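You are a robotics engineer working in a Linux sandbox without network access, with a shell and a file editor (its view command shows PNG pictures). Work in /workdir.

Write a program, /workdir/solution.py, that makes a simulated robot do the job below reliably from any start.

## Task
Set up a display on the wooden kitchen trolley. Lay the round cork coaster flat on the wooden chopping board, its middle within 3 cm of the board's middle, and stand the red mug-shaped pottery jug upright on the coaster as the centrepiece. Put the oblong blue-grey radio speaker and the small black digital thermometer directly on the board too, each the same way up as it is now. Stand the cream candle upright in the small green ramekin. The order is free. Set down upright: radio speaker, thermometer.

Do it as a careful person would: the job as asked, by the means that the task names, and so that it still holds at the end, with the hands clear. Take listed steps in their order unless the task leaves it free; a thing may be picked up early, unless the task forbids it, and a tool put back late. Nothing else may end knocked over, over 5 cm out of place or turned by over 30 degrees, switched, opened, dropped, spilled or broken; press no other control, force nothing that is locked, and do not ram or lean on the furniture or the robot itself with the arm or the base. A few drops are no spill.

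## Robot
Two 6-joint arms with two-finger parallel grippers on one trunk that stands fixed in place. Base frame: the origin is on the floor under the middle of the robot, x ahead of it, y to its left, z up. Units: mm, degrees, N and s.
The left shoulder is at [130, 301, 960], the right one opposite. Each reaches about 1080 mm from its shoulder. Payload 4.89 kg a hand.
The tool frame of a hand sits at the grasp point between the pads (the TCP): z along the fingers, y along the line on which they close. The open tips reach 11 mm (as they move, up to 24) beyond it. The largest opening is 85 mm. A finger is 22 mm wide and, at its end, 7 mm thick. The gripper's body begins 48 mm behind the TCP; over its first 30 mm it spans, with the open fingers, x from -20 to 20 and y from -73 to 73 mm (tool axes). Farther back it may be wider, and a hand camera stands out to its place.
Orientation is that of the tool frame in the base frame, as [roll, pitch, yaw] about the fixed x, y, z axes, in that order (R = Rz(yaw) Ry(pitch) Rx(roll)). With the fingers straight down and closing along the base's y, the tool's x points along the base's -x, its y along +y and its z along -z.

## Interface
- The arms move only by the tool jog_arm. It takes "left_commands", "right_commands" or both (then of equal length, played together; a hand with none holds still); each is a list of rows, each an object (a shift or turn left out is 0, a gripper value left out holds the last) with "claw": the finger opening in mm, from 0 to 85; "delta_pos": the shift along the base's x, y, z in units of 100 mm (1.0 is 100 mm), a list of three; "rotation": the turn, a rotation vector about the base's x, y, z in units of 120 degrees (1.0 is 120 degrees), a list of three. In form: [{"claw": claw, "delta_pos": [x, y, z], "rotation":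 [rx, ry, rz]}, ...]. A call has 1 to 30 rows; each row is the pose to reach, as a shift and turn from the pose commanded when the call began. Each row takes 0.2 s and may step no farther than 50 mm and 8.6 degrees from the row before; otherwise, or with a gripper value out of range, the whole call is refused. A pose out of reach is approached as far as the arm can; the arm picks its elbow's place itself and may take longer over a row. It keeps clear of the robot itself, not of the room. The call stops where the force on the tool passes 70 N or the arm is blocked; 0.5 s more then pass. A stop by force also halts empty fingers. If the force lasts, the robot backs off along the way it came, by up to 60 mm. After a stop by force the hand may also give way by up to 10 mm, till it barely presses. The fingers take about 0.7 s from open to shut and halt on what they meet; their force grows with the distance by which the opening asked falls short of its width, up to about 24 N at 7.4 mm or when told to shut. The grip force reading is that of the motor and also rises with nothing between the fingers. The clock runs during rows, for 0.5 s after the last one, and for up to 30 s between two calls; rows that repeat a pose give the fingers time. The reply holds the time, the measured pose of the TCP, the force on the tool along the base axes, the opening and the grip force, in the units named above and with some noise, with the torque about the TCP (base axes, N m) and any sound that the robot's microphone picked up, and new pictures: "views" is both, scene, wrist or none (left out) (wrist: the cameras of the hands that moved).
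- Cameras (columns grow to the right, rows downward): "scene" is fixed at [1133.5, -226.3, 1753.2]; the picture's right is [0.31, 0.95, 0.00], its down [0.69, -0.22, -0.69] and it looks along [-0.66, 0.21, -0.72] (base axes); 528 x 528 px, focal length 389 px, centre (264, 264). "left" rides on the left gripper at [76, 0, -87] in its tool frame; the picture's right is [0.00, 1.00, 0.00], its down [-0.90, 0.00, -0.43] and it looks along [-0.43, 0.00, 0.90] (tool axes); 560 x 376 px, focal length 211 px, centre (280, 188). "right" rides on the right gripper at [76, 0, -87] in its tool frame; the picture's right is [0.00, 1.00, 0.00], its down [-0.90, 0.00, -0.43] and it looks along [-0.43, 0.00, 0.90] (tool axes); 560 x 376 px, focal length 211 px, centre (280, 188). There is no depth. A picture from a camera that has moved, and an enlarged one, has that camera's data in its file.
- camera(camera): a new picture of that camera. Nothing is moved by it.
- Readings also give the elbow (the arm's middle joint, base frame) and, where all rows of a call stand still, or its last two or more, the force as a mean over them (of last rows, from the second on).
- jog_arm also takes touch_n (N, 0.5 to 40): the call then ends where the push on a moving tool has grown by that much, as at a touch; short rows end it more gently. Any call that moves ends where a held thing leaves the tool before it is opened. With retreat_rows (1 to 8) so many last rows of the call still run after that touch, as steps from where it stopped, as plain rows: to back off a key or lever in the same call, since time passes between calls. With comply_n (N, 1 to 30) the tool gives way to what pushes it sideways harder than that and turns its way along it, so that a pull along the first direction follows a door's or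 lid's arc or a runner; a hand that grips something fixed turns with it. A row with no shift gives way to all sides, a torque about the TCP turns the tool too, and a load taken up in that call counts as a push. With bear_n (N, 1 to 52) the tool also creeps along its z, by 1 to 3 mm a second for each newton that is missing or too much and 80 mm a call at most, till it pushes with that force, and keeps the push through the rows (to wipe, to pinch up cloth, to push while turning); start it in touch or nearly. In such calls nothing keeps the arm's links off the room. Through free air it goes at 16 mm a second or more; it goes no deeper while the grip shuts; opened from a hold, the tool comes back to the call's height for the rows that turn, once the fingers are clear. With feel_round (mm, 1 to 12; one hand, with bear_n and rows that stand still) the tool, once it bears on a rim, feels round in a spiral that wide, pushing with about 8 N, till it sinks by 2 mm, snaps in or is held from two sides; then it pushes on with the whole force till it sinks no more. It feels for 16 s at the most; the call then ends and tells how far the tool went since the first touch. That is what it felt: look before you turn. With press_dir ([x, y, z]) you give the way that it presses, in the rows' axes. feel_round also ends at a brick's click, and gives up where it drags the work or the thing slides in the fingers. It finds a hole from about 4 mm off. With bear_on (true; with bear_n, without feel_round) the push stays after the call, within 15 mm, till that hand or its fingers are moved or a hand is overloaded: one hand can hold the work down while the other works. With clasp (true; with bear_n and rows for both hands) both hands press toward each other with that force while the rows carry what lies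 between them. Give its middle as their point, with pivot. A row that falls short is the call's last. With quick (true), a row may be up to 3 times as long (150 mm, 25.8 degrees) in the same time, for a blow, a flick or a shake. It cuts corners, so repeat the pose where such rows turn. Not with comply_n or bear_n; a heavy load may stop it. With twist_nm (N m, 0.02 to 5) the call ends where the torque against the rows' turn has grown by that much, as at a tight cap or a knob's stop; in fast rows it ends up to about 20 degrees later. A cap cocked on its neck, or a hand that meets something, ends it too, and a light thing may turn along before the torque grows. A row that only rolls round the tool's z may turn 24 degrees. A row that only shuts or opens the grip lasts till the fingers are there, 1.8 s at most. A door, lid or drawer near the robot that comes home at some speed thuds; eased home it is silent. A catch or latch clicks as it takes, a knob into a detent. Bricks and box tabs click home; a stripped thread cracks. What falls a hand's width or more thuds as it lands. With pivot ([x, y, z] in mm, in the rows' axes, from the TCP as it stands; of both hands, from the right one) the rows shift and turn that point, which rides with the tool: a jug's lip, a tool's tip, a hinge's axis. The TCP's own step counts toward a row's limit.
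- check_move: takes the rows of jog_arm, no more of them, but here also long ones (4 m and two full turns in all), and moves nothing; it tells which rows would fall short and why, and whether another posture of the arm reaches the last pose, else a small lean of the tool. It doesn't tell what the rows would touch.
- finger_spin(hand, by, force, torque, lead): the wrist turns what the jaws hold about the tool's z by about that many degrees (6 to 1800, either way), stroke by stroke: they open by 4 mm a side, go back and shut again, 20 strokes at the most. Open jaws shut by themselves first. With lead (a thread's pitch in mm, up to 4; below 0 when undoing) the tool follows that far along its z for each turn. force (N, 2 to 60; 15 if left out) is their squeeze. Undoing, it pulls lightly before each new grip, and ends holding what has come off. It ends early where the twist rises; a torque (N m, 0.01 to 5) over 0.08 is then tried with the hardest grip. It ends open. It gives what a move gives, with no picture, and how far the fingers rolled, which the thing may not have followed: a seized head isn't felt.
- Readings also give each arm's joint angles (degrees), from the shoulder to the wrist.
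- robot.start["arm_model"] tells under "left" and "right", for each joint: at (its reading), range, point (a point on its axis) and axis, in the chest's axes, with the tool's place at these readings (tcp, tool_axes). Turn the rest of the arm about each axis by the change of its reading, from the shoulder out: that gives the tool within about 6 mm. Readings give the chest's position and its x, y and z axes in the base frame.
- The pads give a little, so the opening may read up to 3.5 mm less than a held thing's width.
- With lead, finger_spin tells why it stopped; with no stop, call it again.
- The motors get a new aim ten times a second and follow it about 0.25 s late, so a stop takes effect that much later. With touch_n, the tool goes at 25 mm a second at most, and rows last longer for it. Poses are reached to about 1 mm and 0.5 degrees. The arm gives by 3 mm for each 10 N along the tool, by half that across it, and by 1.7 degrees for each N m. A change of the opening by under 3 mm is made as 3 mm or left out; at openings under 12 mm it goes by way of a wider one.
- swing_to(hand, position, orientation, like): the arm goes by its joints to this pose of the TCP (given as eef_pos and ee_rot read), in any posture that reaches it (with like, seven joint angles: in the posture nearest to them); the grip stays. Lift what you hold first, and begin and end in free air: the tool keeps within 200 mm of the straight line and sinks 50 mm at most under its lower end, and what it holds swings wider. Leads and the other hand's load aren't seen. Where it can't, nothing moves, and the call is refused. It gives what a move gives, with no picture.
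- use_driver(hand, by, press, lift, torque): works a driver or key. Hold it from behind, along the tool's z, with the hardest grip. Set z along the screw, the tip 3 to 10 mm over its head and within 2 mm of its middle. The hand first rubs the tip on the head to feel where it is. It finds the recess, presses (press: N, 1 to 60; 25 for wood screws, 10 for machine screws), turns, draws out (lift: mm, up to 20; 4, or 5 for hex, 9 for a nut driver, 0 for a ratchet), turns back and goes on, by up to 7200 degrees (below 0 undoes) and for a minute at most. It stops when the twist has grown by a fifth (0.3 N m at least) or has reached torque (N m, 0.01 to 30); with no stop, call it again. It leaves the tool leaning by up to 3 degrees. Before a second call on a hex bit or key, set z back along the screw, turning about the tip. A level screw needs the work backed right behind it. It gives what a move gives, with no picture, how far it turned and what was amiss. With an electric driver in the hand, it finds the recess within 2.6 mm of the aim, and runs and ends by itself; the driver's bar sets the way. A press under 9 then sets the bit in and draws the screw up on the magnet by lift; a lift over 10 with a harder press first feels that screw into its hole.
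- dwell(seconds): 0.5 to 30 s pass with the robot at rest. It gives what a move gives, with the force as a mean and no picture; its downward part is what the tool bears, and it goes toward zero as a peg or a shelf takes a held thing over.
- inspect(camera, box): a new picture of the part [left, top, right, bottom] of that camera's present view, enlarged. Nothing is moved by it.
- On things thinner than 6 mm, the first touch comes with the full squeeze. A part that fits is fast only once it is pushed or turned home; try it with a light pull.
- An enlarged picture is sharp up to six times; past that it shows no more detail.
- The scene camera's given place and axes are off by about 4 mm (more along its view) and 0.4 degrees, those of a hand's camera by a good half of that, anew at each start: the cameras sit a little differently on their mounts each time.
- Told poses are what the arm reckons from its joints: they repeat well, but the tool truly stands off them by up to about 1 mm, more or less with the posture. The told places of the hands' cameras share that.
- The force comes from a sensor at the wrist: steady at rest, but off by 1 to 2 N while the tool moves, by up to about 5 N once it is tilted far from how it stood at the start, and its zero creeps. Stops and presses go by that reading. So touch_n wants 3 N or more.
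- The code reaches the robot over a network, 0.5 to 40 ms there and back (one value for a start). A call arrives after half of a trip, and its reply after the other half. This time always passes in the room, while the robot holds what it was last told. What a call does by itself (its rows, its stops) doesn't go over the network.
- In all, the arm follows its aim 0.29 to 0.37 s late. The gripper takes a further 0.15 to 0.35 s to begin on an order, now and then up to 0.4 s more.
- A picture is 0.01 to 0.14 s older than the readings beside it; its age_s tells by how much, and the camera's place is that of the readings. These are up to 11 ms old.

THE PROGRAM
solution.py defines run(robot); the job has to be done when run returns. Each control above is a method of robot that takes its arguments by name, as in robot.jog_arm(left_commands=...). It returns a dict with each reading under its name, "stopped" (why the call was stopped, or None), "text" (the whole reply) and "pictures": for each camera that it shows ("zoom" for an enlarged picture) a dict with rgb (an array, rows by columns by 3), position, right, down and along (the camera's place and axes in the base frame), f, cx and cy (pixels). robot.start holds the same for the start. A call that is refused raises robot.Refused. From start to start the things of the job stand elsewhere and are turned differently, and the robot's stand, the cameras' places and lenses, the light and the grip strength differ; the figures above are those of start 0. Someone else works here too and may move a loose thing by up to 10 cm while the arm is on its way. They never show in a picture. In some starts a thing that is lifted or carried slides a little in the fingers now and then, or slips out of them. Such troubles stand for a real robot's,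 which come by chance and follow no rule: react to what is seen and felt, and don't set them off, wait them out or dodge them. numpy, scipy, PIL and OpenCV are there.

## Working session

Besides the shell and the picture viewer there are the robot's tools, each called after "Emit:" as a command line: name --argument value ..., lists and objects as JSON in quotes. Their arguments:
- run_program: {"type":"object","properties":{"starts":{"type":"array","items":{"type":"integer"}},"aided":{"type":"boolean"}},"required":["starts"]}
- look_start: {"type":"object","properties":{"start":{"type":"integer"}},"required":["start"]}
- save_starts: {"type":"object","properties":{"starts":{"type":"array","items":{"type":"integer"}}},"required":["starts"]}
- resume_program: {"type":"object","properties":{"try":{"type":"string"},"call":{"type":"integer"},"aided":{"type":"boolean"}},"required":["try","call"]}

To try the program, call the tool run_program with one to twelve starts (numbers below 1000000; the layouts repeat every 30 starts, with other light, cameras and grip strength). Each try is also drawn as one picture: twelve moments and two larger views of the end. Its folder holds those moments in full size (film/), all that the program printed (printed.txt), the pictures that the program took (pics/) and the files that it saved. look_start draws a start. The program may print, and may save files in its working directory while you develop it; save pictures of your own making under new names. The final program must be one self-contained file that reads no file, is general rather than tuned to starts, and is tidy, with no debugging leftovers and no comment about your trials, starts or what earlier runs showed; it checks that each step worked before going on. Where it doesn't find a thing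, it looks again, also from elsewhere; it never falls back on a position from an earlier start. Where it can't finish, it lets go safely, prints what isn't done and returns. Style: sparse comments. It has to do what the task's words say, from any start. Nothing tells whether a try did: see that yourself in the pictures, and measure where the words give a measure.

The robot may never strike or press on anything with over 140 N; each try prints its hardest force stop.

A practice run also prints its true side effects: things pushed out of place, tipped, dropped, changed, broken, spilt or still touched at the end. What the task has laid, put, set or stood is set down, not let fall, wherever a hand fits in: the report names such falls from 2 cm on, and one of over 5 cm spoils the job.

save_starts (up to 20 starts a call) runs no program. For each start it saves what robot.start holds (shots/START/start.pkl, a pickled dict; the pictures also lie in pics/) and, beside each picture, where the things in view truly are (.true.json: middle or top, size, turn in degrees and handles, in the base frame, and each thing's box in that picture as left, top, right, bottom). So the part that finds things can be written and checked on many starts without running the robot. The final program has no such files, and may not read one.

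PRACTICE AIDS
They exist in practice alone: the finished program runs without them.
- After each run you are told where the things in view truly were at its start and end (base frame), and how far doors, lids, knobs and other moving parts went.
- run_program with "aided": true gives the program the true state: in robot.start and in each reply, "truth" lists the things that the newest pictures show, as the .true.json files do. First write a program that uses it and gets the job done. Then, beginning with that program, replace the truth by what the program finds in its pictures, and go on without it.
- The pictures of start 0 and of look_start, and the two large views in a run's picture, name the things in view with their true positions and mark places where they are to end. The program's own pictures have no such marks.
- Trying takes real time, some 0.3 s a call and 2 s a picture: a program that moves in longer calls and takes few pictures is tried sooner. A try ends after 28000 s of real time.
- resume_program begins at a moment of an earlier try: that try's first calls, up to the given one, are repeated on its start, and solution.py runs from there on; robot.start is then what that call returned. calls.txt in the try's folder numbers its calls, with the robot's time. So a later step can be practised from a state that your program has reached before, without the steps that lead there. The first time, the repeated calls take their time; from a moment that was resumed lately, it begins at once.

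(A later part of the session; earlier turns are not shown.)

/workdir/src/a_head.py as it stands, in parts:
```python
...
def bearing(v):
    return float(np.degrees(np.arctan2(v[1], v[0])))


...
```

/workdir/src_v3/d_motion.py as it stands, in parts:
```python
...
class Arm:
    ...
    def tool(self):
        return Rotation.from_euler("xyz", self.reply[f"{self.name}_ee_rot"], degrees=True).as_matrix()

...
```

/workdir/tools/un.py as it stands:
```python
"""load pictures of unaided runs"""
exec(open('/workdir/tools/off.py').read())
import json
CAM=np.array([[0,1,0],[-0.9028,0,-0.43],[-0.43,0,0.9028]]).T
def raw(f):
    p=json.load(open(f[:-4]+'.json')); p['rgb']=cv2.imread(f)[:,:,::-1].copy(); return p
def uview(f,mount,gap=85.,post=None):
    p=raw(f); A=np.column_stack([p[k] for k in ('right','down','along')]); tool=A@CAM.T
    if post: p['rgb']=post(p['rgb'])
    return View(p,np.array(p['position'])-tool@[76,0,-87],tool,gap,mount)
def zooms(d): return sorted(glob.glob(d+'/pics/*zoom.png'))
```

Emit:
run_program --starts '[400,401,402,403,404,405,406,407,408,409]' --aided false

```text
start 400: the program ran to its end; ended at 437 s after 256 calls; force stops 0; side effects: none; picture: runs/032_start400/film.png
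truly, at the start (base frame, mm): cork coaster middle [815.0, 100.0, 902.0], turned 0.0 degrees; chopping board middle [559.0, 206.0, 909.0], turned -2.0 degrees; pottery jug middle [820.0, 271.0, 950.0], turned 90.0 degrees; radio speaker middle [470.0, 495.0, 931.0], turned 0.0 degrees; room thermometer middle [338.0, 459.0, 927.0], turned -119.0 degrees; candle middle [456.0, 401.0, 950.0], turned 32.0 degrees; ramekin middle [651.0, 413.0, 922.0], turned 89.0 degrees; cocoa sachet middle [748.0, 490.0, 974.0], turned -159.0 degrees; cocoa sachet middle [735.0, 461.0, 971.0], turned -69.0 degrees; cocoa sachet middle [764.0, 448.0, 974.0], turned 21.0 degrees; cocoa sachet middle [777.0, 477.0, 971.0], turned 111.0 degrees; sachet tin middle [756.0, 469.0, 957.0], turned -2.0 degrees; onion middle [763.0, 377.0, 932.0], turned 0.0 degrees; wooden spoon middle [914.0, 450.0, 1043.0], turned -180.0 degrees
truly, at the end (base frame, mm): cork coaster middle [559.0, 207.0, 920.0], turned 1.0 degrees; chopping board middle [559.0, 206.0, 909.0], turned -2.0 degrees; pottery jug middle [558.0, 229.0, 973.0], turned 90.0 degrees; radio speaker middle [424.0, 209.0, 949.0], turned 88.0 degrees; room thermometer middle [707.0, 130.0, 945.0], turned -92.0 degrees; candle middle [653.0, 414.0, 955.0], turned 32.0 degrees; ramekin middle [651.0, 413.0, 922.0], turned 90.0 degrees
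truly, parts that move: kitchen trolley drawer slides from 0 (shut) to 280 (open) mm: 0 at the start, 0 to 0 on the way, 0 at the end
The display is set up.

start 401: the program ran to its end; ended at 434 s after 260 calls; force stops 0; side effects: none; picture: runs/032_start401/film.png
truly, at the start (base frame, mm): cork coaster middle [815.0, 100.0, 902.0], turned 0.0 degrees; chopping board middle [559.0, 206.0, 909.0], turned -2.0 degrees; pottery jug middle [820.0, 271.0, 950.0], turned 90.0 degrees; radio speaker middle [470.0, 495.0, 931.0], turned 0.0 degrees; room thermometer middle [546.0, 418.0, 927.0], turned 117.0 degrees; candle middle [473.0, 418.0, 950.0], turned 146.0 degrees; ramekin middle [647.0, 463.0, 922.0], turned -81.0 degrees; kitchen trolley drawer middle [590.0, 209.0, 804.0], slid to 0.0 (shut 0.0, open 280.0)
truly, at the end (base frame, mm): cork coaster middle [558.0, 206.0, 920.0], turned 1.0 degrees; chopping board middle [559.0, 206.0, 909.0], turned -2.0 degrees; pottery jug middle [556.0, 227.0, 973.0], turned 90.0 degrees; radio speaker middle [422.0, 207.0, 949.0], turned 88.0 degrees; room thermometer middle [705.0, 131.0, 945.0], turned 88.0 degrees; candle middle [648.0, 465.0, 955.0], turned 130.0 degrees; ramekin middle [647.0, 463.0, 922.0], turned -81.0 degrees
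truly, parts that move: kitchen trolley drawer slides from 0 (shut) to 280 (open) mm: 0 at the start, 0 to 0 on the way, 0 at the end
The display is set up.

start 402: the program ran to its end; ended at 423 s after 244 calls; force stops 0; side effects: none; picture: runs/032_start402/film.png
truly, at the start (base frame, mm): cork coaster middle [815.0, 100.0, 902.0], turned 0.0 degrees; chopping board middle [559.0, 206.0, 909.0], turned -2.0 degrees; pottery jug middle [820.0, 271.0, 950.0], turned 90.0 degrees; radio speaker middle [455.0, 494.0, 931.0], turned -174.0 degrees; room thermometer middle [416.0, 396.0, 927.0], turned 83.0 degrees; candle middle [543.0, 406.0, 950.0], turned -3.0 degrees; ramekin middle [640.0, 440.0, 922.0], turned 0.0 degrees; cocoa sachet middle [735.0, 461.0, 971.0], turned -69.0 degrees; cocoa sachet middle [748.0, 490.0, 974.0], turned -159.0 degrees
truly, at the end (base frame, mm): cork coaster middle [561.0, 206.0, 920.0], turned 0.0 degrees; chopping board middle [559.0, 206.0, 909.0], turned -2.0 degrees; pottery jug middle [560.0, 228.0, 973.0], turned 90.0 degrees; radio speaker middle [423.0, 207.0, 949.0], turned -92.0 degrees; room thermometer middle [706.0, 130.0, 945.0], turned 88.0 degrees; candle middle [642.0, 439.0, 955.0], turned -3.0 degrees; ramekin middle [640.0, 440.0, 922.0], turned 0.0 degrees
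truly, parts that move: kitchen trolley drawer slides from 0 (shut) to 280 (open) mm: 0 at the start, 0 to 0 on the way, 0 at the end
The display is set up.

start 403: the program ran to its end; ended at 436 s after 265 calls; force stops 0; side effects: none; picture: runs/032_start403/film.png
truly, at the start (base frame, mm): cork coaster middle [815.0, 100.0, 902.0], turned 0.0 degrees; chopping board middle [495.0, 187.0, 909.0], turned 10.0 degrees; pottery jug middle [820.0, 271.0, 950.0], turned 90.0 degrees; radio speaker middle [470.0, 495.0, 931.0], turned 0.0 degrees; room thermometer middle [351.0, 498.0, 927.0], turned 84.0 degrees; candle middle [489.0, 417.0, 950.0], turned 3.0 degrees; ramekin middle [634.0, 473.0, 922.0], turned -20.0 degrees; kitchen trolley drawer middle [590.0, 209.0, 804.0], slid to 0.0 (shut 0.0, open 280.0)
truly, at the end (base frame, mm): cork coaster middle [493.0, 188.0, 920.0], turned 1.0 degrees; chopping board middle [495.0, 187.0, 909.0], turned 10.0 degrees; pottery jug middle [490.0, 209.0, 973.0], turned 90.0 degrees; radio speaker middle [358.0, 161.0, 949.0], turned -80.0 degrees; room thermometer middle [652.0, 142.0, 945.0], turned 100.0 degrees; candle middle [633.0, 472.0, 955.0], turned 3.0 degrees; ramekin middle [634.0, 473.0, 922.0], turned -20.0 degrees; wooden turner middle [935.0, 415.0, 1042.0], turned -126.0 degrees; wooden spoon middle [914.0, 450.0, 1043.0], turned -180.0 degrees; cocoa sachet middle [764.0, 448.0, 974.0], turned 21.0 degrees; cocoa sachet middle [735.0, 461.0, 971.0], turned -69.0 degrees; cocoa sachet middle [748.0, 490.0, 974.0], turned -159.0 degrees; cocoa sachet middle [777.0, 477.0, 971.0], turned 111.0 degrees; onion middle [763.0, 377.0, 932.0], turned 0.0 degrees; nylon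 spoon middle [935.0, 485.0, 1039.0], turned 120.0 degrees; sachet tin middle [756.0, 469.0, 957.0], turned -2.0 degrees
truly, parts that move: kitchen trolley drawer slides from 0 (shut) to 280 (open) mm: 0 at the start, 0 to 0 on the way, 0 at the end
The display is set up.

start 404: the program ran to its end; ended at 427 s after 258 calls; force stops 0; side effects: none; picture: runs/032_start404/film.png
truly, at the start (base frame, mm): cork coaster middle [815.0, 100.0, 902.0], turned 0.0 degrees; chopping board middle [559.0, 206.0, 909.0], turned -2.0 degrees; pottery jug middle [820.0, 271.0, 950.0], turned 90.0 degrees; radio speaker middle [470.0, 495.0, 931.0], turned 0.0 degrees; room thermometer middle [352.0, 416.0, 927.0], turned 113.0 degrees; candle middle [460.0, 409.0, 950.0], turned 121.0 degrees; ramekin middle [630.0, 469.0, 922.0], turned -135.0 degrees; cocoa sachet middle [735.0, 461.0, 971.0], turned -69.0 degrees
truly, at the end (base frame, mm): cork coaster middle [560.0, 206.0, 920.0], turned 0.0 degrees; chopping board middle [559.0, 206.0, 909.0], turned -2.0 degrees; pottery jug middle [560.0, 229.0, 973.0], turned 91.0 degrees; radio speaker middle [422.0, 212.0, 949.0], turned 88.0 degrees; room thermometer middle [704.0, 132.0, 945.0], turned 88.0 degrees; candle middle [632.0, 471.0, 955.0], turned 122.0 degrees; ramekin middle [630.0, 469.0, 922.0], turned -135.0 degrees
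truly, parts that move: kitchen trolley drawer slides from 0 (shut) to 280 (open) mm: 0 at the start, 0 to 0 on the way, 0 at the end
The display is set up.

start 405: the program ran to its end; ended at 446 s after 257 calls; force stops 0; side effects: none; picture: runs/032_start405/film.png
truly, at the start (base frame, mm): cork coaster middle [815.0, 79.0, 902.0], turned 163.0 degrees; chopping board middle [490.0, 214.0, 909.0], turned 179.0 degrees; pottery jug middle [804.0, 246.0, 950.0], turned 11.0 degrees; radio speaker middle [470.0, 495.0, 931.0], turned 0.0 degrees; room thermometer middle [337.0, 461.0, 927.0], turned -110.0 degrees; candle middle [490.0, 415.0, 950.0], turned 172.0 degrees; ramekin middle [635.0, 470.0, 922.0], turned 110.0 degrees; cocoa sachet middle [735.0, 461.0, 971.0], turned -69.0 degrees
truly, at the end (base frame, mm): cork coaster middle [490.0, 216.0, 920.0], turned 164.0 degrees; chopping board middle [490.0, 214.0, 909.0], turned 179.0 degrees; pottery jug middle [508.0, 220.0, 973.0], turned 12.0 degrees; radio speaker middle [352.0, 214.0, 949.0], turned 90.0 degrees; room thermometer middle [636.0, 141.0, 945.0], turned -91.0 degrees; candle middle [634.0, 471.0, 955.0], turned -173.0 degrees; ramekin middle [635.0, 470.0, 922.0], turned 110.0 degrees; wooden turner middle [935.0, 415.0, 1042.0], turned -126.0 degrees; cocoa sachet middle [764.0, 448.0, 974.0], turned 21.0 degrees; cocoa sachet middle [735.0, 461.0, 971.0], turned -69.0 degrees; cocoa sachet middle [748.0, 490.0, 974.0], turned -159.0 degrees; cocoa sachet middle [777.0, 477.0, 971.0], turned 111.0 degrees; onion middle [764.0, 377.0, 932.0], turned 0.0 degrees; sachet tin middle [756.0, 469.0, 957.0], turned -2.0 degrees; white wine bottle middle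 [1012.0, 335.0, 1050.0], turned 25.0 degrees
truly, parts that move: kitchen trolley drawer slides from 0 (shut) to 280 (open) mm: 0 at the start, 0 to 0 on the way, 0 at the end
The display is set up.

start 406: the program ran to its end; ended at 446 s after 266 calls; force stops 0; side effects: none; picture: runs/032_start406/film.png
truly, at the start (base frame, mm): cork coaster middle [815.0, 150.0, 902.0], turned 0.0 degrees; chopping board middle [559.0, 256.0, 909.0], turned -2.0 degrees; pottery jug middle [820.0, 321.0, 950.0], turned 90.0 degrees; radio speaker middle [409.0, 546.0, 931.0], turned 6.0 degrees; room thermometer middle [551.0, 454.0, 927.0], turned 169.0 degrees; candle middle [464.0, 454.0, 950.0], turned 117.0 degrees; ramekin middle [642.0, 471.0, 922.0], turned -4.0 degrees; cocoa sachet middle [735.0, 511.0, 971.0], turned -69.0 degrees; cocoa sachet middle [748.0, 540.0, 974.0], turned -159.0 degrees; cocoa sachet middle [764.0, 498.0, 974.0], turned 21.0 degrees; sachet tin middle [756.0, 519.0, 957.0], turned -2.0 degrees; cocoa sachet middle [777.0, 527.0, 971.0], turned 111.0 degrees; onion middle [763.0, 427.0, 932.0], turned 0.0 degrees; kitchen trolley drawer middle [590.0, 259.0, 804.0], slid to 0.0 (shut 0.0, open 280.0)
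truly, at the end (base frame, mm): cork coaster middle [561.0, 259.0, 920.0], turned 2.0 degrees; chopping board middle [559.0, 256.0, 909.0], turned -2.0 degrees; pottery jug middle [560.0, 279.0, 973.0], turned 90.0 degrees; radio speaker middle [422.0, 258.0, 949.0], turned 88.0 degrees; room thermometer middle [705.0, 180.0, 945.0], turned 88.0 degrees; candle middle [643.0, 471.0, 955.0], turned 117.0 degrees; ramekin middle [642.0, 471.0, 922.0], turned -4.0 degrees
truly, parts that move: kitchen trolley drawer slides from 0 (shut) to 280 (open) mm: 0 at the start, 0 to 0 on the way, 0 at the end
The display is set up.

start 407: the program ran to its end; ended at 430 s after 247 calls; force stops 0; side effects: none; picture: runs/032_start407/film.png
truly, at the start (base frame, mm): cork coaster middle [815.0, 100.0, 902.0], turned 0.0 degrees; chopping board middle [559.0, 206.0, 909.0], turned -2.0 degrees; pottery jug middle [820.0, 271.0, 950.0], turned 90.0 degrees; radio speaker middle [470.0, 495.0, 931.0], turned 0.0 degrees; room thermometer middle [399.0, 413.0, 927.0], turned 113.0 degrees; candle middle [519.0, 416.0, 950.0], turned -16.0 degrees; ramekin middle [628.0, 450.0, 922.0], turned -123.0 degrees; cocoa sachet middle [735.0, 461.0, 971.0], turned -69.0 degrees; cocoa sachet middle [748.0, 490.0, 974.0], turned -159.0 degrees; cocoa sachet middle [764.0, 448.0, 974.0], turned 21.0 degrees; cocoa sachet middle [777.0, 477.0, 971.0], turned 111.0 degrees; sachet tin middle [756.0, 469.0, 957.0], turned -2.0 degrees; onion middle [763.0, 377.0, 932.0], turned 0.0 degrees; wooden spoon middle [914.0, 450.0, 1043.0], turned -180.0 degrees; kitchen trolley drawer middle [590.0, 209.0, 804.0], slid to 0.0 (shut 0.0, open 280.0); nylon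 spoon middle [935.0, 485.0, 1039.0], turned 120.0 degrees
truly, at the end (base frame, mm): cork coaster middle [559.0, 206.0, 920.0], turned 2.0 degrees; chopping board middle [559.0, 206.0, 909.0], turned -2.0 degrees; pottery jug middle [558.0, 231.0, 973.0], turned 91.0 degrees; radio speaker middle [422.0, 212.0, 949.0], turned 88.0 degrees; room thermometer middle [706.0, 131.0, 945.0], turned 88.0 degrees; candle middle [629.0, 451.0, 955.0], turned -16.0 degrees; ramekin middle [628.0, 450.0, 922.0], turned -123.0 degrees
truly, parts that move: kitchen trolley drawer slides from 0 (shut) to 280 (open) mm: 0 at the start, 0 to 0 on the way, 0 at the end
The display is set up.

start 408: the program ran to its end; ended at 428 s after 258 calls; force stops 0; side effects: none; picture: runs/032_start408/film.png
truly, at the start (base frame, mm): cork coaster middle [815.0, 150.0, 902.0], turned 0.0 degrees; chopping board middle [498.0, 210.0, 909.0], turned 179.0 degrees; pottery jug middle [829.0, 293.0, 950.0], turned 104.0 degrees; radio speaker middle [470.0, 545.0, 931.0], turned 0.0 degrees; room thermometer middle [390.0, 442.0, 927.0], turned -72.0 degrees; candle middle [550.0, 456.0, 950.0], turned -108.0 degrees; ramekin middle [648.0, 467.0, 922.0], turned -90.0 degrees; cocoa sachet middle [735.0, 511.0, 971.0], turned -69.0 degrees; cocoa sachet middle [748.0, 540.0, 974.0], turned -159.0 degrees; cocoa sachet middle [764.0, 498.0, 974.0], turned 21.0 degrees; sachet tin middle [756.0, 519.0, 957.0], turned -2.0 degrees; cocoa sachet middle [777.0, 527.0, 971.0], turned 111.0 degrees
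truly, at the end (base frame, mm): cork coaster middle [499.0, 209.0, 920.0], turned 0.0 degrees; chopping board middle [498.0, 210.0, 909.0], turned 179.0 degrees; pottery jug middle [493.0, 229.0, 973.0], turned 108.0 degrees; radio speaker middle [358.0, 216.0, 949.0], turned 89.0 degrees; room thermometer middle [642.0, 136.0, 945.0], turned -91.0 degrees; candle middle [649.0, 470.0, 955.0], turned -93.0 degrees; ramekin middle [648.0, 467.0, 922.0], turned -90.0 degrees; cocoa sachet middle [764.0, 498.0, 974.0], turned 21.0 degrees; cocoa sachet middle [735.0, 511.0, 971.0], turned -69.0 degrees; onion middle [763.0, 427.0, 932.0], turned 0.0 degrees; cocoa sachet middle [748.0, 540.0, 974.0], turned -159.0 degrees; cocoa sachet middle [777.0, 527.0, 971.0], turned 111.0 degrees; sachet tin middle [756.0, 519.0, 957.0], turned -2.0 degrees; white wine bottle middle [1012.0, 385.0, 1050.0], turned 25.0 degrees
truly, parts that move: kitchen trolley drawer slides from 0 (shut) to 280 (open) mm: 0 at the start, 0 to 0 on the way, 0 at the end
The display is set up.

start 409: the program ran to its end; ended at 458 s after 271 calls; force stops 0; side effects: none; picture: runs/032_start409/film.png
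truly, at the start (base frame, mm): cork coaster middle [789.0, 79.0, 902.0], turned 56.0 degrees; chopping board middle [483.0, 195.0, 909.0], turned -4.0 degrees; pottery jug middle [820.0, 271.0, 950.0], turned 90.0 degrees; radio speaker middle [470.0, 495.0, 931.0], turned 0.0 degrees; room thermometer middle [344.0, 482.0, 927.0], turned -74.0 degrees; candle middle [450.0, 415.0, 950.0], turned 115.0 degrees; ramekin middle [633.0, 491.0, 922.0], turned 2.0 degrees; cocoa sachet middle [735.0, 461.0, 971.0], turned -69.0 degrees; cocoa sachet middle [748.0, 490.0, 974.0], turned -159.0 degrees; cocoa sachet middle [764.0, 448.0, 974.0], turned 21.0 degrees; sachet tin middle [756.0, 469.0, 957.0], turned -2.0 degrees; cocoa sachet middle [777.0, 477.0, 971.0], turned 111.0 degrees
truly, at the end (base frame, mm): cork coaster middle [483.0, 194.0, 920.0], turned 57.0 degrees; chopping board middle [483.0, 195.0, 909.0], turned -4.0 degrees; pottery jug middle [482.0, 216.0, 973.0], turned 92.0 degrees; radio speaker middle [346.0, 202.0, 949.0], turned 86.0 degrees; room thermometer middle [626.0, 113.0, 945.0], turned -94.0 degrees; candle middle [633.0, 492.0, 955.0], turned 114.0 degrees; ramekin middle [633.0, 491.0, 922.0], turned 2.0 degrees; cocoa sachet middle [764.0, 448.0, 974.0], turned 21.0 degrees; cocoa sachet middle [735.0, 461.0, 971.0], turned -69.0 degrees; cocoa sachet middle [748.0, 490.0, 974.0], turned -159.0 degrees; cocoa sachet middle [777.0, 477.0, 971.0], turned 111.0 degrees; onion middle [763.0, 377.0, 932.0], turned 0.0 degrees; sachet tin middle [756.0, 469.0, 957.0], turned -2.0 degrees; white wine bottle middle [1012.0, 335.0, 1050.0], turned 25.0 degrees
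truly, parts that move: kitchen trolley drawer slides from 0 (shut) to 280 (open) mm: 0 at the start, 0 to 0 on the way, 0 at the end
The display is set up.
```

```bash
cd /workdir && cp solution.py solution_ok_032.py
```

```text
(no output)
```

Emit:
run_program --starts '[410,411,412,413,414,415,416,417,418,419]' --aided false

```text
start 410: the program ran to its end; ended at 434 s after 260 calls; force stops 0; side effects: none; picture: runs/033_start410/film.png
truly, at the start (base frame, mm): cork coaster middle [815.0, 150.0, 902.0], turned 0.0 degrees; chopping board middle [559.0, 256.0, 909.0], turned -2.0 degrees; pottery jug middle [820.0, 321.0, 950.0], turned 90.0 degrees; radio speaker middle [470.0, 545.0, 931.0], turned 0.0 degrees; room thermometer middle [409.0, 455.0, 927.0], turned 96.0 degrees; candle middle [520.0, 450.0, 950.0], turned 0.0 degrees; ramekin middle [628.0, 519.0, 922.0], turned -133.0 degrees
truly, at the end (base frame, mm): cork coaster middle [561.0, 256.0, 920.0], turned 1.0 degrees; chopping board middle [559.0, 256.0, 909.0], turned -2.0 degrees; pottery jug middle [560.0, 278.0, 973.0], turned 93.0 degrees; radio speaker middle [421.0, 263.0, 949.0], turned 88.0 degrees; room thermometer middle [704.0, 181.0, 945.0], turned 88.0 degrees; candle middle [629.0, 522.0, 955.0], turned 0.0 degrees; ramekin middle [628.0, 519.0, 922.0], turned -133.0 degrees
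truly, parts that move: kitchen trolley drawer slides from 0 (shut) to 280 (open) mm: 0 at the start, 0 to 0 on the way, 0 at the end
The display is set up.

start 411: the program ran to its end; ended at 437 s after 271 calls; force stops 0; side effects: none; picture: runs/033_start411/film.png
truly, at the start (base frame, mm): cork coaster middle [815.0, 100.0, 902.0], turned 0.0 degrees; chopping board middle [559.0, 206.0, 909.0], turned -2.0 degrees; pottery jug middle [820.0, 271.0, 950.0], turned 90.0 degrees; radio speaker middle [470.0, 495.0, 931.0], turned 0.0 degrees; room thermometer middle [349.0, 451.0, 927.0], turned -91.0 degrees; candle middle [410.0, 415.0, 950.0], turned 73.0 degrees; ramekin middle [654.0, 487.0, 922.0], turned 179.0 degrees; cocoa sachet middle [735.0, 461.0, 971.0], turned -69.0 degrees; cocoa sachet middle [748.0, 490.0, 974.0], turned -159.0 degrees; cocoa sachet middle [764.0, 448.0, 974.0], turned 21.0 degrees; sachet tin middle [756.0, 469.0, 957.0], turned -2.0 degrees; cocoa sachet middle [777.0, 477.0, 971.0], turned 111.0 degrees; onion middle [763.0, 377.0, 932.0], turned 0.0 degrees
truly, at the end (base frame, mm): cork coaster middle [560.0, 206.0, 920.0], turned 1.0 degrees; chopping board middle [559.0, 206.0, 909.0], turned -2.0 degrees; pottery jug middle [558.0, 227.0, 973.0], turned 90.0 degrees; radio speaker middle [421.0, 209.0, 949.0], turned 88.0 degrees; room thermometer middle [704.0, 130.0, 945.0], turned -92.0 degrees; candle middle [654.0, 486.0, 955.0], turned 89.0 degrees; ramekin middle [654.0, 487.0, 922.0], turned 179.0 degrees
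truly, parts that move: kitchen trolley drawer slides from 0 (shut) to 280 (open) mm: 0 at the start, 0 to 0 on the way, 0 at the end
The display is set up.

start 412: the program ran to its end; ended at 421 s after 262 calls; force stops 0; side effects: none; picture: runs/033_start412/film.png
truly, at the start (base frame, mm): cork coaster middle [815.0, 100.0, 902.0], turned 0.0 degrees; chopping board middle [526.0, 151.0, 909.0], turned -4.0 degrees; pottery jug middle [828.0, 229.0, 950.0], turned 87.0 degrees; radio speaker middle [470.0, 495.0, 931.0], turned 0.0 degrees; room thermometer middle [387.0, 337.0, 927.0], turned 21.0 degrees; candle middle [497.0, 402.0, 950.0], turned 111.0 degrees; ramekin middle [629.0, 443.0, 922.0], turned -105.0 degrees; cocoa sachet middle [748.0, 490.0, 974.0], turned -159.0 degrees; cocoa sachet middle [735.0, 461.0, 971.0], turned -69.0 degrees; cocoa sachet middle [764.0, 448.0, 974.0], turned 21.0 degrees; cocoa sachet middle [777.0, 477.0, 971.0], turned 111.0 degrees; sachet tin middle [756.0, 469.0, 957.0], turned -2.0 degrees; onion middle [763.0, 377.0, 932.0], turned 0.0 degrees; wooden spoon middle [914.0, 450.0, 1043.0], turned -180.0 degrees; wooden turner middle [935.0, 415.0, 1042.0], turned -126.0 degrees
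truly, at the end (base frame, mm): cork coaster middle [526.0, 152.0, 920.0], turned 1.0 degrees; chopping board middle [526.0, 151.0, 909.0], turned -4.0 degrees; pottery jug middle [525.0, 172.0, 973.0], turned 87.0 degrees; radio speaker middle [388.0, 160.0, 949.0], turned 86.0 degrees; room thermometer middle [667.0, 71.0, 945.0], turned 86.0 degrees; candle middle [630.0, 444.0, 955.0], turned 112.0 degrees; ramekin middle [629.0, 443.0, 922.0], turned -105.0 degrees; wooden turner middle [935.0, 415.0, 1042.0], turned -126.0 degrees; wooden spoon middle [914.0, 450.0, 1043.0], turned -180.0 degrees; cocoa sachet middle [764.0, 448.0, 974.0], turned 21.0 degrees; cocoa sachet middle [735.0, 461.0, 971.0], turned -69.0 degrees; cocoa sachet middle [748.0, 490.0, 974.0], turned -159.0 degrees; cocoa sachet middle [777.0, 477.0, 971.0], turned 111.0 degrees; onion middle [763.0, 377.0, 932.0], turned 0.0 degrees; sachet tin middle [756.0, 469.0, 957.0], turned -2.0 degrees; white wine bottle middle [1012.0, 335.0, 1050.0], turned 25.0 degrees
truly, parts that move: kitchen trolley drawer slides from 0 (shut) to 280 (open) mm: 0 at the start, 0 to 0 on the way, 0 at the end
The display is set up.

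start 413: the program ran to its end; ended at 411 s after 242 calls; force stops 0; side effects: none; picture: runs/033_start413/film.png
truly, at the start (base frame, mm): cork coaster middle [815.0, 100.0, 902.0], turned 0.0 degrees; chopping board middle [559.0, 206.0, 909.0], turned -2.0 degrees; pottery jug middle [820.0, 271.0, 950.0], turned 90.0 degrees; radio speaker middle [470.0, 495.0, 931.0], turned 0.0 degrees; room thermometer middle [418.0, 423.0, 927.0], turned 130.0 degrees; candle middle [520.0, 400.0, 950.0], turned 0.0 degrees; ramekin middle [618.0, 433.0, 922.0], turned -79.0 degrees; cocoa sachet middle [735.0, 461.0, 971.0], turned -69.0 degrees; cocoa sachet middle [748.0, 490.0, 974.0], turned -159.0 degrees; cocoa sachet middle [764.0, 448.0, 974.0], turned 21.0 degrees; cocoa sachet middle [777.0, 477.0, 971.0], turned 111.0 degrees; sachet tin middle [756.0, 469.0, 957.0], turned -2.0 degrees
truly, at the end (base frame, mm): cork coaster middle [560.0, 208.0, 920.0], turned 0.0 degrees; chopping board middle [559.0, 206.0, 909.0], turned -2.0 degrees; pottery jug middle [561.0, 234.0, 973.0], turned 92.0 degrees; radio speaker middle [422.0, 211.0, 949.0], turned 88.0 degrees; room thermometer middle [703.0, 133.0, 945.0], turned 88.0 degrees; candle middle [619.0, 436.0, 955.0], turned 0.0 degrees; ramekin middle [618.0, 433.0, 922.0], turned -79.0 degrees
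truly, parts that move: kitchen trolley drawer slides from 0 (shut) to 280 (open) mm: 0 at the start, 0 to 0 on the way, 0 at the end
The display is set up.

start 414: the program ran to its end; ended at 497 s after 257 calls; force stops 0; side effects: none; picture: runs/033_start414/film.png
truly, at the start (base frame, mm): cork coaster middle [815.0, 100.0, 902.0], turned 0.0 degrees; chopping board middle [490.0, 168.0, 909.0], turned 6.0 degrees; pottery jug middle [820.0, 271.0, 950.0], turned 90.0 degrees; radio speaker middle [463.0, 478.0, 931.0], turned 175.0 degrees; room thermometer middle [415.0, 382.0, 927.0], turned -169.0 degrees; candle middle [490.0, 396.0, 950.0], turned 163.0 degrees; ramekin middle [644.0, 388.0, 922.0], turned 0.0 degrees; cocoa sachet middle [735.0, 461.0, 971.0], turned -69.0 degrees; kitchen trolley drawer middle [590.0, 209.0, 804.0], slid to 0.0 (shut 0.0, open 280.0); cocoa sachet middle [748.0, 490.0, 974.0], turned -159.0 degrees; cocoa sachet middle [764.0, 448.0, 974.0], turned 21.0 degrees
truly, at the end (base frame, mm): cork coaster middle [794.0, 158.0, 902.0], turned -1.0 degrees; chopping board middle [490.0, 168.0, 909.0], turned 6.0 degrees; pottery jug middle [820.0, 271.0, 950.0], turned 90.0 degrees; radio speaker middle [352.0, 154.0, 949.0], turned 96.0 degrees; room thermometer middle [645.0, 114.0, 945.0], turned -84.0 degrees; candle middle [643.0, 390.0, 955.0], turned 162.0 degrees; ramekin middle [644.0, 388.0, 922.0], turned 0.0 degrees; cocoa sachet middle [735.0, 461.0, 971.0], turned -69.0 degrees; cocoa sachet middle [748.0, 490.0, 974.0], turned -159.0 degrees; cocoa sachet middle [764.0, 448.0, 974.0], turned 21.0 degrees; cocoa sachet middle [777.0, 477.0, 971.0], turned 111.0 degrees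; sachet tin middle [756.0, 469.0, 957.0], turned -2.0 degrees; wooden spoon middle [914.0, 450.0, 1043.0], turned -180.0 degrees; onion middle [764.0, 377.0, 932.0], turned 0.0 degrees; wooden turner middle [935.0, 415.0, 1042.0], turned -126.0 degrees; nylon spoon middle [935.0, 485.0, 1039.0], turned 120.0 degrees
truly, parts that move: kitchen trolley drawer slides from 0 (shut) to 280 (open) mm: 0 at the start, 0 to 0 on the way, 0 at the end
Looking again: the coaster is not where it was expected.
Looking again: the coaster is not where it was expected.
Looking again: the coaster is not where it was expected.
Looking again: the coaster is not where it was expected.
Looking again: the coaster is not where it was expected.
Looking again: the coaster is not where it was expected.
Not done: coaster, jug

start 415: the program ran to its end; ended at 407 s after 240 calls; force stops 0; side effects: none; picture: runs/033_start415/film.png
truly, at the start (base frame, mm): cork coaster middle [815.0, 150.0, 902.0], turned 0.0 degrees; chopping board middle [559.0, 256.0, 909.0], turned -2.0 degrees; pottery jug middle [820.0, 321.0, 950.0], turned 90.0 degrees; radio speaker middle [403.0, 556.0, 931.0], turned 177.0 degrees; room thermometer middle [478.0, 483.0, 927.0], turned 3.0 degrees; candle middle [552.0, 475.0, 950.0], turned -90.0 degrees; ramekin middle [640.0, 490.0, 922.0], turned 0.0 degrees; cocoa sachet middle [735.0, 511.0, 971.0], turned -69.0 degrees; cocoa sachet middle [748.0, 540.0, 974.0], turned -159.0 degrees; cocoa sachet middle [764.0, 498.0, 974.0], turned 21.0 degrees; sachet tin middle [756.0, 519.0, 957.0], turned -2.0 degrees; cocoa sachet middle [777.0, 527.0, 971.0], turned 111.0 degrees; onion middle [763.0, 427.0, 932.0], turned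 0.0 degrees
truly, at the end (base frame, mm): cork coaster middle [559.0, 254.0, 920.0], turned 2.0 degrees; chopping board middle [559.0, 256.0, 909.0], turned -2.0 degrees; pottery jug middle [558.0, 275.0, 973.0], turned 90.0 degrees; radio speaker middle [422.0, 260.0, 949.0], turned -92.0 degrees; room thermometer middle [704.0, 178.0, 945.0], turned 89.0 degrees; candle middle [641.0, 491.0, 955.0], turned -90.0 degrees; ramekin middle [640.0, 490.0, 922.0], turned 0.0 degrees
truly, parts that move: kitchen trolley drawer slides from 0 (shut) to 280 (open) mm: 0 at the start, 0 to 0 on the way, 0 at the end
The display is set up.

start 416: the program ran to its end; ended at 437 s after 265 calls; force stops 0; side effects: none; picture: runs/033_start416/film.png
truly, at the start (base frame, mm): cork coaster middle [765.0, 150.0, 902.0], turned 0.0 degrees; chopping board middle [509.0, 256.0, 909.0], turned -2.0 degrees; pottery jug middle [770.0, 321.0, 950.0], turned 90.0 degrees; radio speaker middle [420.0, 545.0, 931.0], turned 0.0 degrees; room thermometer middle [294.0, 455.0, 927.0], turned -45.0 degrees; candle middle [402.0, 465.0, 950.0], turned 68.0 degrees; ramekin middle [582.0, 532.0, 922.0], turned 17.0 degrees; cocoa sachet middle [685.0, 511.0, 971.0], turned -69.0 degrees; cocoa sachet middle [698.0, 540.0, 974.0], turned -159.0 degrees; cocoa sachet middle [714.0, 498.0, 974.0], turned 21.0 degrees; cocoa sachet middle [727.0, 527.0, 971.0], turned 111.0 degrees; sachet tin middle [706.0, 519.0, 957.0], turned -2.0 degrees
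truly, at the end (base frame, mm): cork coaster middle [510.0, 255.0, 920.0], turned 1.0 degrees; chopping board middle [509.0, 256.0, 909.0], turned -2.0 degrees; pottery jug middle [508.0, 277.0, 973.0], turned 90.0 degrees; radio speaker middle [371.0, 260.0, 949.0], turned 88.0 degrees; room thermometer middle [652.0, 181.0, 945.0], turned -92.0 degrees; candle middle [581.0, 533.0, 955.0], turned 68.0 degrees; ramekin middle [582.0, 532.0, 922.0], turned 17.0 degrees; wooden turner middle [885.0, 465.0, 1042.0], turned -126.0 degrees; wooden spoon middle [864.0, 500.0, 1043.0], turned -180.0 degrees; cocoa sachet middle [714.0, 498.0, 974.0], turned 21.0 degrees; cocoa sachet middle [685.0, 511.0, 971.0], turned -69.0 degrees; nylon spoon middle [885.0, 535.0, 1039.0], turned 120.0 degrees; onion middle [714.0, 427.0, 932.0], turned 0.0 degrees; cocoa sachet middle [727.0, 527.0, 971.0], turned 111.0 degrees; cocoa sachet middle [698.0, 540.0, 974.0], turned -159.0 degrees; white wine bottle middle [962.0, 385.0, 1050.0], turned 25.0 degrees
truly, parts that move: kitchen trolley drawer slides from 0 (shut) to 280 (open) mm: 0 at the start, 0 to 0 on the way, 0 at the end
The display is set up.

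start 417: the program ran to its end; ended at 426 s after 262 calls; force stops 0; side effects: none; picture: runs/033_start417/film.png
truly, at the start (base frame, mm): cork coaster middle [815.0, 100.0, 902.0], turned 0.0 degrees; chopping board middle [559.0, 206.0, 909.0], turned -2.0 degrees; pottery jug middle [820.0, 271.0, 950.0], turned 90.0 degrees; radio speaker middle [499.0, 486.0, 931.0], turned -1.0 degrees; room thermometer middle [392.0, 417.0, 927.0], turned -141.0 degrees; candle middle [478.0, 403.0, 950.0], turned -61.0 degrees; ramekin middle [640.0, 440.0, 922.0], turned 0.0 degrees; cocoa sachet middle [735.0, 461.0, 971.0], turned -69.0 degrees; cocoa sachet middle [748.0, 490.0, 974.0], turned -159.0 degrees; cocoa sachet middle [764.0, 448.0, 974.0], turned 21.0 degrees; sachet tin middle [756.0, 469.0, 957.0], turned -2.0 degrees; cocoa sachet middle [777.0, 477.0, 971.0], turned 111.0 degrees
truly, at the end (base frame, mm): cork coaster middle [560.0, 210.0, 920.0], turned 1.0 degrees; chopping board middle [559.0, 206.0, 909.0], turned -2.0 degrees; pottery jug middle [557.0, 229.0, 973.0], turned 93.0 degrees; radio speaker middle [419.0, 210.0, 949.0], turned 88.0 degrees; room thermometer middle [703.0, 130.0, 945.0], turned -92.0 degrees; candle middle [640.0, 442.0, 955.0], turned -61.0 degrees; ramekin middle [640.0, 440.0, 922.0], turned 0.0 degrees
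truly, parts that move: kitchen trolley drawer slides from 0 (shut) to 280 (open) mm: 0 at the start, 0 to 0 on the way, 0 at the end
The display is set up.

start 418: the program ran to its end; ended at 420 s after 256 calls; force stops 0; side effects: none; picture: runs/033_start418/film.png
truly, at the start (base frame, mm): cork coaster middle [815.0, 150.0, 902.0], turned 0.0 degrees; chopping board middle [559.0, 256.0, 909.0], turned -2.0 degrees; pottery jug middle [820.0, 321.0, 950.0], turned 90.0 degrees; radio speaker middle [479.0, 545.0, 931.0], turned 1.0 degrees; room thermometer middle [531.0, 453.0, 927.0], turned 158.0 degrees; candle middle [452.0, 447.0, 950.0], turned -120.0 degrees; ramekin middle [640.0, 490.0, 922.0], turned 0.0 degrees; cocoa sachet middle [735.0, 511.0, 971.0], turned -69.0 degrees; cocoa sachet middle [748.0, 540.0, 974.0], turned -159.0 degrees; cocoa sachet middle [764.0, 498.0, 974.0], turned 21.0 degrees; sachet tin middle [756.0, 519.0, 957.0], turned -2.0 degrees
truly, at the end (base frame, mm): cork coaster middle [560.0, 256.0, 920.0], turned 1.0 degrees; chopping board middle [559.0, 256.0, 909.0], turned -2.0 degrees; pottery jug middle [561.0, 279.0, 973.0], turned 92.0 degrees; radio speaker middle [422.0, 262.0, 949.0], turned 88.0 degrees; room thermometer middle [703.0, 184.0, 945.0], turned 88.0 degrees; candle middle [641.0, 493.0, 955.0], turned -120.0 degrees; ramekin middle [640.0, 490.0, 922.0], turned 0.0 degrees
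truly, parts that move: kitchen trolley drawer slides from 0 (shut) to 280 (open) mm: 0 at the start, 0 to 0 on the way, 0 at the end
The display is set up.

start 419: the program ran to its end; ended at 417 s after 252 calls; force stops 0; side effects: none; picture: runs/033_start419/film.png
truly, at the start (base frame, mm): cork coaster middle [815.0, 100.0, 902.0], turned 0.0 degrees; chopping board middle [559.0, 206.0, 909.0], turned -2.0 degrees; pottery jug middle [820.0, 271.0, 950.0], turned 90.0 degrees; radio speaker middle [470.0, 495.0, 931.0], turned 0.0 degrees; room thermometer middle [391.0, 418.0, 927.0], turned 8.0 degrees; candle middle [520.0, 400.0, 950.0], turned 0.0 degrees; ramekin middle [637.0, 458.0, 922.0], turned 109.0 degrees; cocoa sachet middle [748.0, 490.0, 974.0], turned -159.0 degrees; cocoa sachet middle [735.0, 461.0, 971.0], turned -69.0 degrees; cocoa sachet middle [764.0, 448.0, 974.0], turned 21.0 degrees; cocoa sachet middle [777.0, 477.0, 971.0], turned 111.0 degrees; sachet tin middle [756.0, 469.0, 957.0], turned -2.0 degrees; onion middle [763.0, 377.0, 932.0], turned 0.0 degrees; wooden spoon middle [914.0, 450.0, 1043.0], turned -180.0 degrees
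truly, at the end (base frame, mm): cork coaster middle [561.0, 211.0, 920.0], turned 1.0 degrees; chopping board middle [559.0, 206.0, 909.0], turned -2.0 degrees; pottery jug middle [561.0, 237.0, 973.0], turned 91.0 degrees; radio speaker middle [422.0, 211.0, 949.0], turned 88.0 degrees; room thermometer middle [706.0, 132.0, 945.0], turned 88.0 degrees; candle middle [639.0, 462.0, 955.0], turned 0.0 degrees; ramekin middle [637.0, 458.0, 922.0], turned 109.0 degrees
truly, parts that move: kitchen trolley drawer slides from 0 (shut) to 280 (open) mm: 0 at the start, 0 to 0 on the way, 0 at the end
The display is set up.
```

```bash
cd /workdir; cat > tools/u10.py <<'EOF'
exec(open('/workdir/tools/un.py').read())
d='runs/033_start414'; Z=zooms(d)
for i,f in enumerate(Z[14:40],14):
    p=raw(f); A=np.column_stack([p[k] for k in ('right','down','along')]); tool=A@CAM.T
    print(i,f[-12:-9],(np.array(p['position'])-tool@[76,0,-87]).round(),round(bearing(tool[:,0])),p['f'],end=' | ')
EOF
python3 tools/u10.py
```

```text
14 046 [ 616.  384. 1030.] -120 230.8 | 15 049 [ 642.  392. 1030.] -120 230.8 | 16 052 [642. 390. 975.] -120 230.8 | 17 060 [ 679.  306. 1300.] -180 369.3 | 18 063 [ 400.  306. 1301.] 180 369.3 | 19 066 [ 783.  103. 1076.] 180 393.1 | 20 071 [813. 118. 948.] -180 230.8 | 21 076 [ 762.  160. 1075.] 180 393.1 | 22 081 [791. 175. 948.] 75 230.8 | 23 086 [ 679.  306. 1301.] 180 369.3 | 24 089 [ 400.  306. 1301.] -180 369.3 | 25 092 [ 761.  161. 1075.] -180 393.1 | 26 097 [791. 175. 948.] 75 230.8 | 27 102 [ 679.  306. 1301.] 180 369.3 | 28 104 [ 399.  306. 1300.] 180 369.3 | 29 108 [ 413.  383. 1077.] 103 393.1 | 30 111 [412. 384. 996.] 101 230.8 | 31 115 [413. 384. 934.] 102 230.8 | 32 117 [413. 384. 934.] 102 230.8 | 33 119 [413. 384. 949.] 102 230.8 |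 34 121 [431. 365. 950.] 108 230.8 | 35 123 [446. 345. 968.] 114 230.8 | 36 126 [462. 326. 968.] 120 230.8 | 37 128 [479. 307. 967.] 126 230.8 | 38 130 [495. 287. 968.] 132 230.8 | 39 132 [512. 269. 967.] 138 230.8 | 
```

```bash
cd /workdir; ls runs/033_start414/pics | head -120; cat runs/033_start414/printed.txt
```

```text
000_left.json
000_left.png
000_right.json
000_right.png
000_scene.json
000_scene.png
007_zoom.json
007_zoom.png
010_zoom.json
010_zoom.png
012_zoom.json
012_zoom.png
016_zoom.json
016_zoom.png
020_zoom.json
020_zoom.png
024_zoom.json
024_zoom.png
028_zoom.json
028_zoom.png
030_zoom.json
030_zoom.png
032_zoom.json
032_zoom.png
035_zoom.json
035_zoom.png
037_zoom.json
037_zoom.png
039_zoom.json
039_zoom.png
042_zoom.json
042_zoom.png
044_zoom.json
044_zoom.png
046_zoom.json
046_zoom.png
049_zoom.json
049_zoom.png
052_zoom.json
052_zoom.png
060_zoom.json
060_zoom.png
063_zoom.json
063_zoom.png
066_zoom.json
066_zoom.png
071_zoom.json
071_zoom.png
076_zoom.json
076_zoom.png
081_zoom.json
081_zoom.png
086_zoom.json
086_zoom.png
089_zoom.json
089_zoom.png
092_zoom.json
092_zoom.png
097_zoom.json
097_zoom.png
102_zoom.json
102_zoom.png
104_zoom.json
104_zoom.png
108_zoom.json
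108_zoom.png
111_zoom.json
111_zoom.png
115_zoom.json
115_zoom.png
117_zoom.json
117_zoom.png
119_zoom.json
119_zoom.png
121_zoom.json
121_zoom.png
123_zoom.json
123_zoom.png
126_zoom.json
126_zoom.png
128_zoom.json
128_zoom.png
130_zoom.json
130_zoom.png
132_zoom.json
132_zoom.png
134_zoom.json
134_zoom.png
137_zoom.json
137_zoom.png
139_zoom.json
139_zoom.png
141_zoom.json
141_zoom.png
143_zoom.json
143_zoom.png
145_zoom.json
145_zoom.png
147_zoom.json
147_zoom.png
150_zoom.json
150_zoom.png
153_zoom.json
153_zoom.png
160_zoom.json
160_zoom.png
162_zoom.json
162_zoom.png
165_zoom.json
165_zoom.png
169_zoom.json
169_zoom.png
172_zoom.json
172_zoom.png
174_zoom.json
174_zoom.png
176_zoom.json
176_zoom.png
179_zoom.json
179_zoom.png
Looking again: the coaster is not where it was expected.
Looking again: the coaster is not where it was expected.
Looking again: the coaster is not where it was expected.
Looking again: the coaster is not where it was expected.
Looking again: the coaster is not where it was expected.
Looking again: the coaster is not where it was expected.
Not done: coaster, jug
```

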